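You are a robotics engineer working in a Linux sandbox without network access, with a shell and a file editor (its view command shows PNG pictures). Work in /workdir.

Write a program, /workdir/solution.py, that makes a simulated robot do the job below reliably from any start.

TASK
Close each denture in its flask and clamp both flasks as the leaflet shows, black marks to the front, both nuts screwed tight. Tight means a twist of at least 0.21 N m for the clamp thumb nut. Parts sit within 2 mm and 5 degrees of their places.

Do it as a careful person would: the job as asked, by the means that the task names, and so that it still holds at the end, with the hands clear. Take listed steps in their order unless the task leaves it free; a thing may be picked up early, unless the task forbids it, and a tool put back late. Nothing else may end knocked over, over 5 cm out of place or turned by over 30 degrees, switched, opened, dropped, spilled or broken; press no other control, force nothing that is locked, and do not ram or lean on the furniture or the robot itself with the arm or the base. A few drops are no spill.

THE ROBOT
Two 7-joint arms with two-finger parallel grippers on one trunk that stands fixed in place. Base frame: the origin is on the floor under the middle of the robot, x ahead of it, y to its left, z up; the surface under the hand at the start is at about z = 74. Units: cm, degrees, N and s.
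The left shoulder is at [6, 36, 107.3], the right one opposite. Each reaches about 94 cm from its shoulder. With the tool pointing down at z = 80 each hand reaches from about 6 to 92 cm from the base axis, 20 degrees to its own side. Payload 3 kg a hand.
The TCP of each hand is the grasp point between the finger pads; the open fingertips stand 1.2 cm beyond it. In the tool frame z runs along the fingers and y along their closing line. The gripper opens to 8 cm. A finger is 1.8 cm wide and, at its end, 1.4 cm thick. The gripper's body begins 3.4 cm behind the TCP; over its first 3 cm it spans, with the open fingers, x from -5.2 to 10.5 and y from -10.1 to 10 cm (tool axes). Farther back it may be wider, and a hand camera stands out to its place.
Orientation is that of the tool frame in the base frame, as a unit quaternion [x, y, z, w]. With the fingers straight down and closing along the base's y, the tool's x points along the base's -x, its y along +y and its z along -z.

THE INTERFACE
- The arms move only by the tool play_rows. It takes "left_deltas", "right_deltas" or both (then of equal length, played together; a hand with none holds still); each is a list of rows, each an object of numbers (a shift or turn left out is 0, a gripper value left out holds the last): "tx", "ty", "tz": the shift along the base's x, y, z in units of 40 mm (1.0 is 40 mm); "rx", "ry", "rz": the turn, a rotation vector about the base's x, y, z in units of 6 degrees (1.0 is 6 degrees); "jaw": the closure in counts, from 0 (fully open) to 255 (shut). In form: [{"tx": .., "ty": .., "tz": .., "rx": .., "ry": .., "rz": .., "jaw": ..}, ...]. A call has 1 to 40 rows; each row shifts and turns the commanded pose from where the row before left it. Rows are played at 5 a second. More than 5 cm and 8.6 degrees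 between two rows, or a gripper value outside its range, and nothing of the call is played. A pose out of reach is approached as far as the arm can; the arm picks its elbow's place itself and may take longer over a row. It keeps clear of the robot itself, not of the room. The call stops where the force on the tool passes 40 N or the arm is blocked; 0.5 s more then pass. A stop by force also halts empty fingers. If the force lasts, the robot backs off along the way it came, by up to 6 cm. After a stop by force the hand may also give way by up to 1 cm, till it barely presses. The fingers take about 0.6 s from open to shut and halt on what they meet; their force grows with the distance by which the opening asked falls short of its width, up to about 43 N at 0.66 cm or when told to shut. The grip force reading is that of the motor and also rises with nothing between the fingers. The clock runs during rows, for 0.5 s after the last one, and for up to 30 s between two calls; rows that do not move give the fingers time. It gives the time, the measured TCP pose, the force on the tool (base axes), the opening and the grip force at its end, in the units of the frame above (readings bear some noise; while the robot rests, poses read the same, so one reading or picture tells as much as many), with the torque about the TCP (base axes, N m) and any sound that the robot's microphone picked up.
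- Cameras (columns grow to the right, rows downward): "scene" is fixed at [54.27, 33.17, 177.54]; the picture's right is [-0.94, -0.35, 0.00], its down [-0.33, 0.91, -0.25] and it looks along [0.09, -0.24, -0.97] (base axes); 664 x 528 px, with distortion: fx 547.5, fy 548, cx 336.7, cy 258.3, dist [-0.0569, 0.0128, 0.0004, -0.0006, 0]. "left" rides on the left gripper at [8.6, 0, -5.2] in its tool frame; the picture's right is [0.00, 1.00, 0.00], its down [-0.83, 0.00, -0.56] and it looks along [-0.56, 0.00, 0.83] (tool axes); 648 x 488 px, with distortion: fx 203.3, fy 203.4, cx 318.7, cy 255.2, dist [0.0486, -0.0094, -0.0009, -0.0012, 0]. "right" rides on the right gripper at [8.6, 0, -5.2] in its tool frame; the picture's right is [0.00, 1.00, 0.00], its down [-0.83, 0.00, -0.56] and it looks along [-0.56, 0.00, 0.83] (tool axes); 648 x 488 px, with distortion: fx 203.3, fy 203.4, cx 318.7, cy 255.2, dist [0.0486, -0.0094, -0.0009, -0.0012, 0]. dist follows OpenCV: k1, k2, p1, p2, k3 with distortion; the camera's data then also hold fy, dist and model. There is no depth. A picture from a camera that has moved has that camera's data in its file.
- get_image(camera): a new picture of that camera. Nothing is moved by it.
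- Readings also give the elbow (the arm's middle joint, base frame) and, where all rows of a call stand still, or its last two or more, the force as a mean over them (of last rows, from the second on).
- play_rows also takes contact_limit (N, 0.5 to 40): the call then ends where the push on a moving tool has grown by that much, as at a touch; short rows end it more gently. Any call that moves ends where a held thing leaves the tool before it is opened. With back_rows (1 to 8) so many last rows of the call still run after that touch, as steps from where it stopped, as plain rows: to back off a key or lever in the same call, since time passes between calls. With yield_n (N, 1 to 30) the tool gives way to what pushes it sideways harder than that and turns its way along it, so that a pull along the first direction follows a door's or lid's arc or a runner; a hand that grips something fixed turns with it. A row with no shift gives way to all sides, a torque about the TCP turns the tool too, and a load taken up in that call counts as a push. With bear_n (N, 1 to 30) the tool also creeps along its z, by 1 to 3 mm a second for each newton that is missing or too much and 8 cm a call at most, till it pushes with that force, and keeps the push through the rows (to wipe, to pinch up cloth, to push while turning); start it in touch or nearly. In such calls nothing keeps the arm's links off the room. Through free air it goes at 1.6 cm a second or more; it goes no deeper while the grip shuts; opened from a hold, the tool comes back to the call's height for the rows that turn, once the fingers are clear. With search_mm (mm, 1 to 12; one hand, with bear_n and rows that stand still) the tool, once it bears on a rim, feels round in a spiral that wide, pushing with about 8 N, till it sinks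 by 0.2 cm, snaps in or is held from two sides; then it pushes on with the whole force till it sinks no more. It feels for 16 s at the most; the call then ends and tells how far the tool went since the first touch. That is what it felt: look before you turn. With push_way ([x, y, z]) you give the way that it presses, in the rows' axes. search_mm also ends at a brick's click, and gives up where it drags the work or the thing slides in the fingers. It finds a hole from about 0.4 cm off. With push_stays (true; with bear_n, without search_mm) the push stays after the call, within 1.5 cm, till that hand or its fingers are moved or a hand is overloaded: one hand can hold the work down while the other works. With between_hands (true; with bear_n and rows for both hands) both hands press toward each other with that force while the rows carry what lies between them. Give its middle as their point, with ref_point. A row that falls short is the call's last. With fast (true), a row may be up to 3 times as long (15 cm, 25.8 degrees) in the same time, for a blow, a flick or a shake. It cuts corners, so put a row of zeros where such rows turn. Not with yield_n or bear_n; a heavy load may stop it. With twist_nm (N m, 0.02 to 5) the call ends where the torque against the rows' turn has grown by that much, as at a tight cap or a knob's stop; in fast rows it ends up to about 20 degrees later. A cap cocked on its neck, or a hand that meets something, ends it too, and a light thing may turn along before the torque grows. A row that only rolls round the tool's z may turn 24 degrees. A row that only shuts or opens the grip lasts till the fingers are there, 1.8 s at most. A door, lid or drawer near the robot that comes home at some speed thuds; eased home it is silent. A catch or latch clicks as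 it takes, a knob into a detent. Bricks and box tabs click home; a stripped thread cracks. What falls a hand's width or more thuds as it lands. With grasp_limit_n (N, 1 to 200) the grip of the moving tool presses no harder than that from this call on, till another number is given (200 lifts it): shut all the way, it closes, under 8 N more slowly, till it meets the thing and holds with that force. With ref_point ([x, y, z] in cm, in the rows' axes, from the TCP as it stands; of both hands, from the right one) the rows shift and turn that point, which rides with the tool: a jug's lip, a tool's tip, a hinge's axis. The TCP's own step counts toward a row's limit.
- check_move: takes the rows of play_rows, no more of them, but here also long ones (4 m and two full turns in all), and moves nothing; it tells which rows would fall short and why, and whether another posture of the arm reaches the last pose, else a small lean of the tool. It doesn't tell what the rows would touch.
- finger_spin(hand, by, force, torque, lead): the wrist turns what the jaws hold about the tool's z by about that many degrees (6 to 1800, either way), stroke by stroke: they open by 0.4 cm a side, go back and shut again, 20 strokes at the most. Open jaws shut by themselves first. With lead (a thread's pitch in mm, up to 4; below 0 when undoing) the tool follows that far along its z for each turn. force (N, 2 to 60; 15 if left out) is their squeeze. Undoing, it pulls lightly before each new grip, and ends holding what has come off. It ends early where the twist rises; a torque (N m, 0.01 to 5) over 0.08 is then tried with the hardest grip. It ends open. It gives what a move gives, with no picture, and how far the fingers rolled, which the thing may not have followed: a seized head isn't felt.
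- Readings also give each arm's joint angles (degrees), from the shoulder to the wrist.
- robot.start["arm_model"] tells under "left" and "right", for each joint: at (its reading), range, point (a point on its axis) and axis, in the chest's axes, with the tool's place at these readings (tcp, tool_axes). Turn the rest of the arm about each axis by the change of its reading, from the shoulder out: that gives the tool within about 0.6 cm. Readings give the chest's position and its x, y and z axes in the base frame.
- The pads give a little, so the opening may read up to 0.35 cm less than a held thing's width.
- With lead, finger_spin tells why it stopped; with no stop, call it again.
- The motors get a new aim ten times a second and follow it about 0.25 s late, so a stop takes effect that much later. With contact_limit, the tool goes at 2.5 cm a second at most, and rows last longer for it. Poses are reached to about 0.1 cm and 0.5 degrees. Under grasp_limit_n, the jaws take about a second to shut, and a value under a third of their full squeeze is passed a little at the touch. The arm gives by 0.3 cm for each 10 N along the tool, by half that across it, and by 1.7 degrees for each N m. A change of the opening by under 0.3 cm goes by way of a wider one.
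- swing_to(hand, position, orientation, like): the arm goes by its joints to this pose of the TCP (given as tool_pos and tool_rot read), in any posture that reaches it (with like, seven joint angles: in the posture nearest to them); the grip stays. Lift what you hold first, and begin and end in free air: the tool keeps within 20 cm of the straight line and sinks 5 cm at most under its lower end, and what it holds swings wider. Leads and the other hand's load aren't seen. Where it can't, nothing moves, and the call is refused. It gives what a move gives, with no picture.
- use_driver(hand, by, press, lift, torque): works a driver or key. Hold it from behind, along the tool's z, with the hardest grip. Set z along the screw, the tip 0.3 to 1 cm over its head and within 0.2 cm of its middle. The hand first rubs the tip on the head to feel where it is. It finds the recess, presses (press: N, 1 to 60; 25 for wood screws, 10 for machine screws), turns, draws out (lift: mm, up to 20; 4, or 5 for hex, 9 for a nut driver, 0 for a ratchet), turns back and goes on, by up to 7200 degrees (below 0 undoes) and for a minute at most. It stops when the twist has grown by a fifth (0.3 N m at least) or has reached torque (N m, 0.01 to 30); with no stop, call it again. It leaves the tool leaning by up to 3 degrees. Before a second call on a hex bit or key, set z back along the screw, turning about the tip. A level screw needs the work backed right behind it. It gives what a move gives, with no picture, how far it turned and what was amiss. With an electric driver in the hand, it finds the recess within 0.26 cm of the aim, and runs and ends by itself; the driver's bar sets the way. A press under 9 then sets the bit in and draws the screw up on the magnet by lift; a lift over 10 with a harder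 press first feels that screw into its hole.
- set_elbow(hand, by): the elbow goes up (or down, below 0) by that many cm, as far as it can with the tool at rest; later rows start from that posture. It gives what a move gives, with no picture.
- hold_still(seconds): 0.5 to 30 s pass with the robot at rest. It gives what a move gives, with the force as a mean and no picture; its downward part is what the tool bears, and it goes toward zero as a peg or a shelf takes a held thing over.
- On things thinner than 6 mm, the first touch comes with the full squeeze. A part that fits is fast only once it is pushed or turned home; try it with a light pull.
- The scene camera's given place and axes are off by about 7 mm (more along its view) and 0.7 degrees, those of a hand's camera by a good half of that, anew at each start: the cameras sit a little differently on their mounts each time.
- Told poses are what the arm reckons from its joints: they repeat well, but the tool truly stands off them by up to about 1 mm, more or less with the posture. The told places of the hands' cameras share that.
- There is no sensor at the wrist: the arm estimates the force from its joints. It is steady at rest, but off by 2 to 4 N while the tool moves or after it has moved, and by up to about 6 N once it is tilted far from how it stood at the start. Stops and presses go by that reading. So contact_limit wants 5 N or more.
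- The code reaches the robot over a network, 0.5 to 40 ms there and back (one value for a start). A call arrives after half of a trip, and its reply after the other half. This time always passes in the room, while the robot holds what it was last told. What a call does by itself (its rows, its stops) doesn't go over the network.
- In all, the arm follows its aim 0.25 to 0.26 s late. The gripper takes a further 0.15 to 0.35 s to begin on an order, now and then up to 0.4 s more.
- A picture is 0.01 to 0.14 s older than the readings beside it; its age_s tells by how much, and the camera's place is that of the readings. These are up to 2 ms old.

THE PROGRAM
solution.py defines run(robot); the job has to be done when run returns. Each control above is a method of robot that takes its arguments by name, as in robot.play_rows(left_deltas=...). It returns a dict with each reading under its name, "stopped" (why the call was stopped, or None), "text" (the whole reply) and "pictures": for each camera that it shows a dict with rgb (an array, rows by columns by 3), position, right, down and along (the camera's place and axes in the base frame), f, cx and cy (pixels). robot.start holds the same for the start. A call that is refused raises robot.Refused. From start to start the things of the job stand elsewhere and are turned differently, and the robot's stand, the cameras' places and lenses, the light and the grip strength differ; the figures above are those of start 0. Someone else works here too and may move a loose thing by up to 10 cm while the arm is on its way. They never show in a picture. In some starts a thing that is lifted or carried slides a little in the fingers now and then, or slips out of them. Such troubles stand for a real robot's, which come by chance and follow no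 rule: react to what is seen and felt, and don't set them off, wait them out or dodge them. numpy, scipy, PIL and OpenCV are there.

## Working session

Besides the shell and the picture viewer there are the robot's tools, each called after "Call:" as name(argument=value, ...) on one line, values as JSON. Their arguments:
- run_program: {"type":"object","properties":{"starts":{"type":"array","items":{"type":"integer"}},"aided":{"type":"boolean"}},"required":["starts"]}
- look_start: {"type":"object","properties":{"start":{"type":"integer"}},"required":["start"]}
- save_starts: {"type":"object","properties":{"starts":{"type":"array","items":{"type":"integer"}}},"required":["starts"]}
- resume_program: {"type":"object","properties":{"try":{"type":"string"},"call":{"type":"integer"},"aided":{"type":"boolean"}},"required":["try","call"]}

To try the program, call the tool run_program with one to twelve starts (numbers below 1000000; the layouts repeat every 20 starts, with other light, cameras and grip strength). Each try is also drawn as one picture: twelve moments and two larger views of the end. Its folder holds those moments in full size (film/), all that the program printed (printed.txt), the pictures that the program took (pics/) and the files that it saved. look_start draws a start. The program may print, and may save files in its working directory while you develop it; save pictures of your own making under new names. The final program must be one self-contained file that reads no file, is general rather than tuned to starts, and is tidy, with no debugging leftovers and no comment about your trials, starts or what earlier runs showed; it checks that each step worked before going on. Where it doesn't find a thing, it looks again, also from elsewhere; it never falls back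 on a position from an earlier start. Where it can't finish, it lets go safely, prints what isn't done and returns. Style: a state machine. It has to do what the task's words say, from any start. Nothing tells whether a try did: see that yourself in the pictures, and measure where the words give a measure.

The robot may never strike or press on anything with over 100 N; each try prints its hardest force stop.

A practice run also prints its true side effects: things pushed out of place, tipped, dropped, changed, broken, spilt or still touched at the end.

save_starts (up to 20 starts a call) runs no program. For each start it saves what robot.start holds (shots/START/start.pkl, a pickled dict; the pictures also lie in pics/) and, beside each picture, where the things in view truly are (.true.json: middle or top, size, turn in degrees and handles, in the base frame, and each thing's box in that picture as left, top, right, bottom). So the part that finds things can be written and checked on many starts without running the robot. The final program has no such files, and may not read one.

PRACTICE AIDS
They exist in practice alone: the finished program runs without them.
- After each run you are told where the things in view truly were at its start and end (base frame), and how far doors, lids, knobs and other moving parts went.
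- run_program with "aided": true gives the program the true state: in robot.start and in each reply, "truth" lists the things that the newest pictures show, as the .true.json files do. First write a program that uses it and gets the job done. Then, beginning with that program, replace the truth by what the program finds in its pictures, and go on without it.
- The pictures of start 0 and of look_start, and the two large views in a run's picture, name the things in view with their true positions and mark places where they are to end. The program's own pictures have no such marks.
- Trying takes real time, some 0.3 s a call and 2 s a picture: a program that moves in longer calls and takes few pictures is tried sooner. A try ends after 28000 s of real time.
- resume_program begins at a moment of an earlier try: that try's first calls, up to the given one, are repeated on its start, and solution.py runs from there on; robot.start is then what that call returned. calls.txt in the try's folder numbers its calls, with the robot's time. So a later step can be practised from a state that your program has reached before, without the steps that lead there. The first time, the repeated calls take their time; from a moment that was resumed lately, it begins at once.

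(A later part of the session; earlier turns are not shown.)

```bash
cd /workdir && ls -la . src tmp && wc -l src/*
```

```text
.:
total 68
drwxr-xr-x  8 agent agent 4096 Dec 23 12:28 .
drwxr-xr-x 22 root  root  4096 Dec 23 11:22 ..
-rw-r--r--  1 agent agent 1183 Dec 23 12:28 dev.py
-rw-r--r--  1 agent agent 4971 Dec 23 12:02 lib0.py
-rw-r--r--  1 agent agent 4960 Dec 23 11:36 meas.py
drwxr-xr-x  2 agent agent 4096 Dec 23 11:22 pics
-rwxr-xr-x  1 agent agent  116 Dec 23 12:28 py
drwxr-xr-x 38 agent agent 4096 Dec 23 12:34 runs
drwxr-xr-x 22 agent agent 4096 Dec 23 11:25 shots
-rw-r--r--  1 agent agent 5939 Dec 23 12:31 solution.py
drwxr-xr-x  2 agent agent 4096 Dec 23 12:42 src
drwxr-xr-x  3 agent agent 4096 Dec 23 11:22 start0
drwxr-xr-x  2 agent agent 4096 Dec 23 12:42 tmp

src:
total 64
drwxr-xr-x 2 agent agent  4096 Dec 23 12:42 .
drwxr-xr-x 8 agent agent  4096 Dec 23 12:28 ..
-rw-r--r-- 1 agent agent  9315 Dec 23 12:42 a_shapes.py
-rw-r--r-- 1 agent agent 12292 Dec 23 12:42 b_vision.py
-rw-r--r-- 1 agent agent  7904 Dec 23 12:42 c_scene.py
-rw-r--r-- 1 agent agent 18203 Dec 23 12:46 d_plan.py

tmp:
total 11256
drwxr-xr-x 2 agent agent    4096 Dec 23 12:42 .
drwxr-xr-x 8 agent agent    4096 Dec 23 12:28 ..
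-rw-r--r-- 1 agent agent  534290 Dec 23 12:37 a.png
-rw-r--r-- 1 agent agent    1020 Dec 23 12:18 arm.py
-rw-r--r-- 1 agent agent 1201678 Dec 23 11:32 b.png
-rw-r--r-- 1 agent agent     646 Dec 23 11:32 c.py
-rw-r--r-- 1 agent agent     637 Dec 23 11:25 m.py
-rw-r--r-- 1 agent agent 4835046 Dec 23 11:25 m0.png
-rw-r--r-- 1 agent agent 4808388 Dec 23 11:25 m1.png
-rw-r--r-- 1 agent agent    2006 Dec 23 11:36 m1.py
-rw-r--r-- 1 agent agent    2372 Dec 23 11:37 m2.py
-rw-r--r-- 1 agent agent    2666 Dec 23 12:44 o1
-rw-r--r-- 1 agent agent    3008 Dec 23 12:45 o2
-rw-r--r-- 1 agent agent    1422 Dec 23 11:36 par.pkl
-rw-r--r-- 1 agent agent    1882 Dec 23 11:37 par2.pkl
-rw-r--r-- 1 agent agent   51562 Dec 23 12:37 store.pkl
-rw-r--r-- 1 agent agent     589 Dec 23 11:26 t.py
-rw-r--r-- 1 agent agent     860 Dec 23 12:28 t1.py
-rw-r--r-- 1 agent agent     669 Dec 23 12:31 t2.py
-rw-r--r-- 1 agent agent    1710 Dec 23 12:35 t3.py
-rw-r--r-- 1 agent agent    1792 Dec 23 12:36 t4.py
-rw-r--r-- 1 agent agent    1278 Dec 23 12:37 t5.py
-rw-r--r-- 1 agent agent    1339 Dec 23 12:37 t6.py
-rw-r--r-- 1 agent agent    1281 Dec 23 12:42 t7.py
-rw-r--r-- 1 agent agent    1121 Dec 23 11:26 tri.py
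-rw-r--r-- 1 agent agent     686 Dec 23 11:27 v.py
  235 src/a_shapes.py
  229 src/b_vision.py
  150 src/c_scene.py
  318 src/d_plan.py
  932 total
```

```bash
cd /workdir && cat src/a_shapes.py src/b_vision.py
```

```text
"""Close two dentures in their flasks and clamp the flasks, as the leaflet shows.

Lengths are in cm, angles in degrees and poses are 4 x 4 matrices in the base frame.  A part's own
frame lies in the middle of its foot, with x along it, z up and its front (the black mark) toward -y.
"""
import itertools
from dataclasses import dataclass, field

import cv2
import numpy as np
from scipy.spatial.transform import Rotation

UP = np.array([0.0, 0.0, 1.0])
SIDE = {"left": 1, "right": -1}
OTHER = {"left": "right", "right": "left"}
TABLE_Z = 74.0
BOARD_Z = TABLE_Z + 0.8
POST_X, POST_R, POST_TOP = 6.2, 0.39, 16.5
PIN_X, PIN_R, PIN_HEIGHT = 3.8, 0.33, 0.6


# ---------------------------------------------------------------------------------------- geometry

def pose(position=(0, 0, 0), turn=(0, 0, 0)):
    """A pose from a position and a rotation vector or matrix."""
    result = np.eye(4)
    result[:3, :3] = turn if np.ndim(turn) == 2 else Rotation.from_rotvec(turn, degrees=True).as_matrix()
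    result[:3, 3] = position
    return result


def inverse(frame):
    return pose(-frame[:3, 3] @ frame[:3, :3], frame[:3, :3].T)


def carry(frame, points):
    """Points of a frame, given in its parent."""
    return np.asarray(points) @ frame[:3, :3].T + frame[:3, 3]


def within(frame, points):
    """Points of the parent, given in a frame."""
    return (np.asarray(points) - frame[:3, 3]) @ frame[:3, :3]


def shifted(frame, shift):
    return pose(frame[:3, 3] + shift, frame[:3, :3])


def offset(origin, frame):
    """Shift and rotation vector that lead from one pose to another, in the first one's axes."""
    turn = Rotation.from_matrix(origin[:3, :3].T @ frame[:3, :3]).as_rotvec(degrees=True)
    return np.r_[within(origin, frame[:3, 3]), turn]


def unit(vectors):
    return vectors / np.maximum(np.linalg.norm(vectors, axis=-1, keepdims=True), 1e-9)


def heading(vector):
    return np.degrees(np.arctan2(vector[1], vector[0]))


def direction(angle):
    return np.array([np.cos(np.radians(angle)), np.sin(np.radians(angle)), 0.0])


def wrapped(angle, middle=0.0):
    return (angle - middle + 180) % 360 + middle - 180


def tilt(frame):
    return np.degrees(np.arccos(np.clip(frame[2, 2], -1, 1)))


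def level(x, y, z, yaw):
    return pose((x, y, z), (0, 0, yaw))


def corners(low, high):
    return np.array(list(itertools.product(*zip(low, high))), float)


# ------------------------------------------------------------------------------------------ shapes

def chain(vertices, z, step=0.45):
    """Edge points along a line of vertices, as rows of position and tangent."""
    rows = []
    for a, b in zip(np.array(vertices[:-1], float), np.array(vertices[1:], float)):
        count = max(1, round(np.linalg.norm(b - a) / step))
        rows += [[*(a + (b - a) * (i + 0.5) / count), z, *unit(b - a), 0] for i in range(count)]
    return np.array(rows)


def rounded(half_x, half_y, radius, z, x=0.0, step=0.45):
    """Edge points of a rectangle with round corners, anticlockwise."""
    count = max(3, round(radius * 5))
    centres = np.array([(1, 1), (-1, 1), (-1, -1), (1, -1), (1, 1)]) * [half_x - radius, half_y - radius] + [x, 0]
    rows = []
    for quarter, (here, onward) in enumerate(zip(centres, centres[1:])):
        for angle in 90 * (quarter + (np.arange(count) + 0.5) / count):
            rows.append([*(here + radius * direction(angle)[:2]), z, *direction(angle + 90)])
        if np.any(here != onward):
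            out = radius * direction(90 * quarter + 90)[:2]
            rows += list(chain([here + out, onward + out], z, step))
    return np.array(rows)


def circle(radius, z, x=0.0):
    return rounded(radius, radius, radius, z, x)


def inset(loop, depth, z):
    """A loop moved inward and set at another height."""
    points = (loop[:, :3] - depth * np.cross(loop[:, 3:], UP)) * [1, 1, 0] + z * UP
    return np.hstack([points, loop[:, 3:]])


def facing(loop, eye):
    """How squarely the wall under each point of a loop faces the eye (below 0: away)."""
    return np.sum(np.cross(loop[:, 3:], UP) * unit(eye - loop[:, :3]), axis=1)


def flanks(loop, eye, low, high):
    """The two upright lines along which a round wall turns out of sight."""
    face = facing(loop, eye)
    rows = []
    for i in np.flatnonzero(face * np.roll(face, 1) < 0):
        x, y = loop[i, :2] + (loop[i - 1, :2] - loop[i, :2]) * face[i] / (face[i] - face[i - 1])
        rows += [[x, y, z, 0, 0, 1] for z in np.arange(low + 0.4, high - 0.3, 0.4)]
    return np.reshape(rows, (-1, 6))


@dataclass(eq=False)
class Shape:
    """An upright prism with lines on its top, and how it is handled."""
    outline: np.ndarray
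    height: float
    lines: dict = field(default_factory=dict)
    symmetry: int = 180       # turn after which it looks alike; 0 if round
    mark_z: float = 0.0       # height of the black mark, if it has one
    tip_z: float = 0.5        # height of the fingertips over its foot in a grasp
    squeeze: float = 200.0
    channels = np.eye(3)

    def __post_init__(self):
        self.half = np.abs(self.outline[:, :2]).max(axis=0)
        self.rim = inset(self.outline, 0, self.height - 0.07)
        self.boxes = [(np.r_[-self.half, 0], np.r_[self.half, self.height])]
        loops = [inset(self.outline, 0, z) for z in (0.1, self.height)]
        loops += [inset(self.outline, depth, self.height)[::3] for depth in np.arange(1.2, self.half[1], 1.2)]
        self.balls = np.vstack(loops)[:, :4] * [1, 1, 1, 0]
        if self.mark_z:
            pins = [(x, 0, self.height + PIN_HEIGHT - PIN_R, PIN_R) for x in (-PIN_X, PIN_X)]
            self.balls = np.vstack([self.balls, pins])

    def edges(self, eye):
        """The edges that show from a point of its own frame, by name."""
        near, far = (self.rim, self.outline) if eye[2] > 0 else (self.outline, self.rim)
        face = facing(far, eye)
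        wall = face * self.height / np.linalg.norm(eye)
        distinct = wall > 0.01
        end_shows = not -1 < eye[2] < self.height + 1
        found = {"rim": near[distinct | (wall < 0.002) & end_shows], "foot": far[distinct]}
        if not self.symmetry:
            found["flanks"] = flanks(self.outline, eye, 0, self.height)
        if end_shows:
            found.update({name: line if eye[2] > 0 else inset(line, 0, 0) for name, line in self.lines.items()})
        return found


class BaseShape(Shape):
    """The clamp's plate with its two posts."""

    def __post_init__(self):
        super().__post_init__()
        self.posts = [circle(POST_R, self.height, x) for x in (-POST_X, POST_X)]
        self.boxes += [(np.array([x - POST_R, -POST_R, 0]), np.array([x + POST_R, POST_R, POST_TOP]))
                       for x in (-POST_X, POST_X)]
        heights = np.arange(POST_TOP - 0.3, self.height, -0.5)
        self.balls = np.vstack([self.balls, [(x, 0, z, POST_R) for x in (-POST_X, POST_X) for z in heights]])

    def edges(self, eye):
        posts = np.vstack([flanks(post, eye, self.height, POST_TOP) for post in self.posts])
        tips = inset(np.vstack(self.posts), 0, POST_TOP - 0.15)
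        return {**super().edges(eye), "posts": posts[::2], "tips": tips}


class DentureShape(Shape):
    """A denture, known by the borders of its red gum."""
    channels = np.array([[2.0], [-2.0], [0.0]])

    def edges(self, eye):
        face = facing(self.outline, eye)
        toothed = self.outline[:, 1] < 0.8
        gum = [inset(self.outline, 0.2, 0.85)[toothed & (face > 0.2)],
               inset(self.outline, 0.85, 0.85)[toothed & (face < -0.3) & (self.outline[:, 1] > -1.3)]]
        return {"rim": self.outline[face > 0], "gum": np.vstack(gum), **self.lines}


def mirrored(half):
    return [(-x, y) for x, y in half[:0:-1]] + half


FLASK = rounded(4.5, 2.9, 1.33, 0)
CAVITY = mirrored([(0, -2.1), (1.73, -1.08), (2.755, 1.674), (1.6, 2.11), (0, 2.11)])
ARCH = mirrored([(0, -1.98), (0.55, -1.9), (1.1, -1.62), (1.58, -1.0), (2.0, 0.0), (2.55, 1.62)])
ARROW = [(0, -4.56), (0.87, -3.29), (-0.87, -3.29), (0, -4.56)]

BOARD = Shape(rounded(34.5, 15, 1.2, 0, step=1.5), 0.8)
BASE = BaseShape(rounded(7.95, 4.75, 1.2, 0), 1.6, {"arrow": chain(ARROW, 1.6)})
BOTTOM = Shape(FLASK, 2.0, {"inner": rounded(3.27, 2.53, 0.89, 2.0), "cavity": chain(CAVITY, 2.0)}, mark_z=1.2)
RING = Shape(FLASK, 2.2, {"inner": rounded(3.12, 2.46, 0.74, 2.15)}, mark_z=1.0, tip_z=0.6)
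COVER = Shape(FLASK, 1.0, mark_z=0.45, tip_z=0.15)
DENTURE = DentureShape(chain(ARCH, 0, 0.25), 1.6, {"back": chain([(1.3, 1.98), (-1.3, 1.98)], 0.3, 0.25)},
                       symmetry=360, tip_z=0.7, squeeze=20)
BAR = Shape(rounded(7.6, 2.4, 1.26, 0), 1.0,
            {"holes": np.vstack([circle(r, 0.97, side * x) for x, r in ((POST_X, 0.43), (PIN_X, 0.38))
                                 for side in (-1, 1)])}, tip_z=0.15)
SPRING = Shape(circle(0.87, 0), 2.2, {"bore": circle(0.52, 2.17)}, symmetry=0, tip_z=0.7, squeeze=20)
NUT = Shape(circle(1.53, 0), 1.6, {"insert": circle(0.64, 1.6)}, symmetry=0, tip_z=0.2)


@dataclass(eq=False)
class Thing:
    name: str
    shape: Shape
    colour: str = ""
    pose: np.ndarray = None
    placed: bool = False
    front: float = 0.0        # evidence that the mark is on its -y side

    @property
    def middle(self):
        return carry(self.pose, UP * self.shape.height / 2)


# ------------------------------------------------------------------------------------------ vision

FLAT = np.array([1.5, 1.5, 0.02, 0.2, 0.2, 15])       # how far a fit may stray, in the thing's axes
LEANING = np.array([1.5, 1.5, 0.08, 1.5, 1.5, 15])
LOOSE = np.array([1.5, 1.5, 0.5, 12, 12, 15])
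HELD = np.array([0.5, 0.05, 0.3, 1, 6, 1])
MOUNT = np.array([0.5, 0.5, 0.5, 0.5, 0.5, 0.5])
CELL = 0.2


@dataclass(eq=False)
class Camera:
    """A hand camera: how it sits off its told place, and the colour that it gives the grey board."""
    pose: np.ndarray = field(default_factory=pose)
    grey: np.ndarray = None


class View:
    """One picture of a hand camera."""

    def __init__(self, picture, camera, tool, opening):
        self.picture, self.camera = picture, camera
        self.told = pose(picture["position"], np.array([picture[key] for key in ("right", "down", "along")]).T)
        self.image = cv2.GaussianBlur(picture["rgb"].astype(np.float32), (0, 0), 0.7)
        self.free = np.zeros(self.image.shape[:2], np.uint8)
        self.free[4:int(self.project(carry(tool, (2.4, 0, -2.9)))[1]), 4:-4] = 1
        for side in (-1, 1):
            for low, high in (((-1.2, -0.1, -1.4), (1.2, 1.9, 1.5)), ((-1.4, 0.3, -3.2), (1.4, 3.6, -0.8))):
                box = (corners(low, high) + [0, opening / 2, 0]) * [1, side, 1]
                cv2.fillConvexPoly(self.free, cv2.convexHull(self.project(carry(tool, box)).astype(np.int32)), 0)
        if camera.grey is None:
            pixels = self.project(grid((58, -22), (84, 22), BOARD_Z, 1.0))
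            camera.grey = np.median(self.sample(pixels)[self.shows(pixels)], axis=0)
        self.image /= camera.grey

    @property
    def pose(self):
        return self.told @ self.camera.pose

    def pixels(self, points):
        """Pixels of points in the camera's frame; far outside the picture for those it can't see."""
        k1, k2, p1, p2, k3 = self.picture["dist"]
        depth = np.maximum(points[..., 2], 1e-3)
        x, y = np.clip(points[..., 0] / depth, -2, 2), np.clip(points[..., 1] / depth, -1.6, 1.6)
        r = x * x + y * y
        gain = 1 + r * (k1 + r * (k2 + r * k3))
        u = x * gain + 2 * p1 * x * y + p2 * (r + 2 * x * x)
        v = y * gain + 2 * p2 * x * y + p1 * (r + 2 * y * y)
        return np.stack([u * self.picture["f"] + self.picture["cx"], v * self.picture["fy"] + self.picture["cy"]], -1)

    def project(self, points):
        return self.pixels(within(self.pose, points))

    def sample(self, pixels, image=None, mode=cv2.INTER_CUBIC):
        image = self.image if image is None else image
        table = pixels.astype(np.float32).reshape(len(pixels), -1, 2)
        return cv2.remap(image, table, None, mode).reshape(pixels.shape[:-1] + image.shape[2:])

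    def shows(self, pixels):
        return self.sample(pixels, self.free, cv2.INTER_NEAREST) > 0

    def sees(self, points, others):
        """Which points are in the picture and hidden neither by the hand nor by other things."""
        seen = self.shows(self.project(points))
        for thing in others:
            start = within(thing.pose, points)
            way = unit(within(thing.pose, self.pose[:3, 3]) - start) + 1e-9
            for low, high in thing.shape.boxes:
                a, b = (low - [0.1, 0.1, 0] - start) / way, (high + [0.1, 0.1, 0] - start) / way
                seen &= np.maximum(a, b).min(axis=1) < np.maximum(np.minimum(a, b).max(axis=1), 0.4)
        return seen


def grid(low, high, z, step):
    x, y = np.meshgrid(np.arange(low[0], high[0], step), np.arange(low[1], high[1], step))
    return np.stack([x, y, np.full_like(x, z)], axis=-1)


class Match:
    """The edges of a thing, each paired with the nearest clear edge of a picture."""

    def __init__(self, thing, view, scene, width):
        self.thing, self.view = thing, view
        named = thing.shape.edges(within(thing.pose, view.pose[:3, 3]))
        rows = np.vstack(list(named.values()))
        names = np.repeat(list(named), [len(line) for line in named.values()])
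        seen = view.sees(carry(thing.pose, rows[:, :3]), [other for other in scene if other is not thing])
        self.points, self.names = rows[seen, :3], names[seen]
        self.usable = len(self.points) >= 8
        if not self.usable:
            return
        pixels = view.project(carry(thing.pose, self.points))
        along = unit(view.project(carry(thing.pose, self.points + 0.01 * rows[seen, 3:])) - pixels)
        self.normals = along[:, ::-1] * [1, -1]
        steps = np.arange(-width - 1.5, width + 1.51, 0.5)
        line = pixels[:, None] + self.normals[:, None] * steps[:, None]
        colours = sum(view.sample(line + along[:, None] * k) for k in (-1, 0, 1)) / 3
        slope = np.linalg.norm((colours[:, 4:] - colours[:, :-4]) @ thing.shape.channels, axis=2)
        slope /= np.sqrt(colours.mean(axis=(1, 2)).clip(0.2))[:, None]
        peak = (slope[:, 1:-1] >= slope[:, :-2]) & (slope[:, 1:-1] > slope[:, 2:])
        merit = peak * np.minimum(slope[:, 1:-1], np.sqrt(0.3 * slope[:, 1:-1])) * np.exp(-(steps[3:-3] / width) ** 2)
        best, row = merit.argmax(axis=1), np.arange(len(merit))
        a, b, c = slope[row, best], slope[row, best + 1], slope[row, best + 2]
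        self.misses = steps[best + 3] + np.clip(0.25 * (a - c) / np.minimum(a - 2 * b + c, -1e-6), -0.25, 0.25)
        self.targets = pixels + self.normals * self.misses[:, None]
        self.weights = np.clip((b - 0.06) / 0.14, 0, 1) * peak[row, best]

    def linearised(self):
        """Misses in pixels, and how they change with the thing's pose and with the camera's."""
        frame = inverse(self.view.pose) @ self.thing.pose
        points = carry(frame, self.points)
        misses = np.sum((self.view.pixels(points) - self.targets) * self.normals, axis=1)
        depth = points[:, 2:]
        slope = np.c_[self.normals, -np.sum(self.normals * points[:, :2] / depth, axis=1)]
        slope *= self.view.picture["f"] / depth
        own = slope @ frame[:3, :3]
        return (misses, np.c_[own, np.radians(np.cross(self.points, own))],
                -np.c_[slope, np.radians(np.cross(points, slope))])


def matches(thing, views, scene, width):
    return [match for match in (Match(thing, view, scene, width) for view in views) if match.usable]


def best_views(thing, views, count=6):
    """The views that show a thing largest."""
    showing = [view for view in views if view.shows(view.project(carry(thing.pose, thing.shape.rim[:, :3]))).mean() > 0.3]
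    return sorted(showing, key=lambda view: np.linalg.norm(view.pose[:3, 3] - thing.middle))[:count]


def fit(slack, views, scene=(), widths=(6, 4, 3, 2, 2), count=6):
    """Move things and cameras (the keys of slack) till the things' edges lie on those of the pictures."""
    slots = {item: slice(6 * i, 6 * i + 6) for i, item in enumerate(slack)}
    starts = {item: pose() if isinstance(item, Camera) else item.pose for item in slack}
    chosen = {item: best_views(item, views, count) for item in slack if isinstance(item, Thing)}
    stiffness = np.concatenate(list(slack.values())) ** -2.0
    for width in widths:
        pairs = [match for thing in chosen for match in matches(thing, chosen[thing], scene, width)]
        for scale in (width / 2, max(width / 5, 0.5)):
            normal = np.diag(stiffness)
            pull = stiffness * np.concatenate([offset(starts[item], item.pose) for item in slack])
            for match in pairs:
                misses, by_thing, by_camera = match.linearised()
                rows = np.zeros((len(misses), len(pull)))
                rows[:, slots[match.thing]] = by_thing
                if match.view.camera in slots:
                    rows[:, slots[match.view.camera]] = by_camera
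                shadowed = np.where(match.names == "foot", 0.3, 1)
                weighted = rows.T * match.weights * shadowed / (1 + (misses / scale) ** 2)
                normal += weighted @ rows
                pull += weighted @ misses
            step = -np.linalg.solve(normal, pull)
            for item, slot in slots.items():
                item.pose = item.pose @ pose(step[slot][:3], step[slot][3:])


def support(thing, views, scene=(), count=6):
    """The share of a thing's visible edges that the pictures bear out, by name and in all."""
    pairs = matches(thing, best_views(thing, views, count), scene, 2.5)
    if not pairs:
        return {"all": 0.0}
    names = np.concatenate([match.names for match in pairs])
    good = np.concatenate([match.weights * np.exp(-(match.misses / 1.1) ** 4) for match in pairs])
    return {"all": good.mean(), **{name: good[names == name].mean() for name in set(names)}}


def likeness(colours, name):
    """How well colours (1 is the board's grey) go with a name, from 0 to 1."""
    red, green, blue = np.moveaxis(colours / (colours.mean(axis=-1, keepdims=True) + 0.1), -1, 0)
    value = {"blue": (blue - red) / 0.4 * (blue > 1.1 * green),
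             "yellow": (np.minimum(red, green) - blue) / 0.4,
             "red": (red - green - np.maximum(green - blue, 0)) / 0.4,
             "dark": (0.95 - colours.max(axis=-1)) / 0.3}
    return np.clip(value.get(name, np.ones_like(red)), 0, 1)


class Overhead:
    """Views laid together as if seen from straight above, sharp for what lies at a chosen height."""

    def __init__(self, views, low, high):
        self.views, self.low, self.high, self.layers = views, np.array(low), np.array(high), {}

    def layer(self, z):
        """Edge directions (as complex numbers of twice their angle) and colours at a height."""
        z = round(z * 2.5) / 2.5
        if z not in self.layers:
            points = grid(self.low, self.high, z, CELL).astype(np.float32)
            edges, colours, total = 0, 0, 1e-9
            for view in self.views:
                pixels = view.project(points)
                weight = view.shows(pixels) * (20 / np.linalg.norm(points - view.pose[:3, 3], axis=2)) ** 4
                colour = view.sample(pixels, mode=cv2.INTER_LINEAR)
                slope = cv2.Sobel(colour, -1, 1, 0) + 1j * cv2.Sobel(colour, -1, 0, 1)
                square = np.sum(slope ** 2, axis=2)
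                edges = edges + weight * square / (np.abs(square) + 0.8)
                colours, total = colours + weight[..., None] * colour, total + weight
            self.layers[z] = edges / total, colours / total[..., None]
        return self.layers[z]

    def candidates(self, shape, colour, foot_z, count=12):
        """The level poses at which a shape's outline and colour show best, with their scores."""
        flat = shape is DENTURE
        edges, colours = self.layer(foot_z + (0.3 if flat else shape.height))
        paint = likeness(colours, colour).astype(np.float32)
        loop = np.vstack([shape.outline, *shape.lines.values()]) if flat else shape.outline
        reach = int(np.linalg.norm(shape.half) / CELL) + 3
        yaws = np.arange(0, max(shape.symmetry, 1), min(10, 35 / shape.half[0]))
        best, best_yaw = np.zeros(paint.shape), np.zeros(paint.shape)
        for yaw in yaws:
            turn = level(0, 0, 0, yaw)
            cells = np.rint(carry(turn, loop[:, :3])[:, :2] / CELL).astype(np.int32) + reach
            kernel = np.zeros((2 * reach + 1,) * 2, complex)
            np.add.at(kernel, (cells[:, 1], cells[:, 0]), -(carry(turn, loop[:, 3:]) @ [1, 1j, 0]) ** 2 / len(loop))
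            score = sum(cv2.filter2D(part(edges).astype(np.float32), -1, cv2.GaussianBlur(part(kernel).copy(), (0, 0), 0.8))
                        for part in (np.real, np.imag))
            if colour:
                inside = cv2.fillConvexPoly(np.zeros(kernel.shape, np.float32), cv2.convexHull(cells), 1)
                score *= cv2.filter2D(paint, -1, inside / inside.sum())
            best_yaw[score > best] = yaw
            best = np.maximum(best, score)
        found = []
        while len(found) < count and best.max() > 0.05:
            row, column = np.unravel_index(best.argmax(), best.shape)
            x, y = self.low + CELL * np.array([column, row])
            found.append((best[row, column], level(x, y, foot_z, best_yaw[row, column])))
            cv2.circle(best, (int(column), int(row)), int(1.5 * shape.half[1] / CELL), 0, -1)
        return found
```

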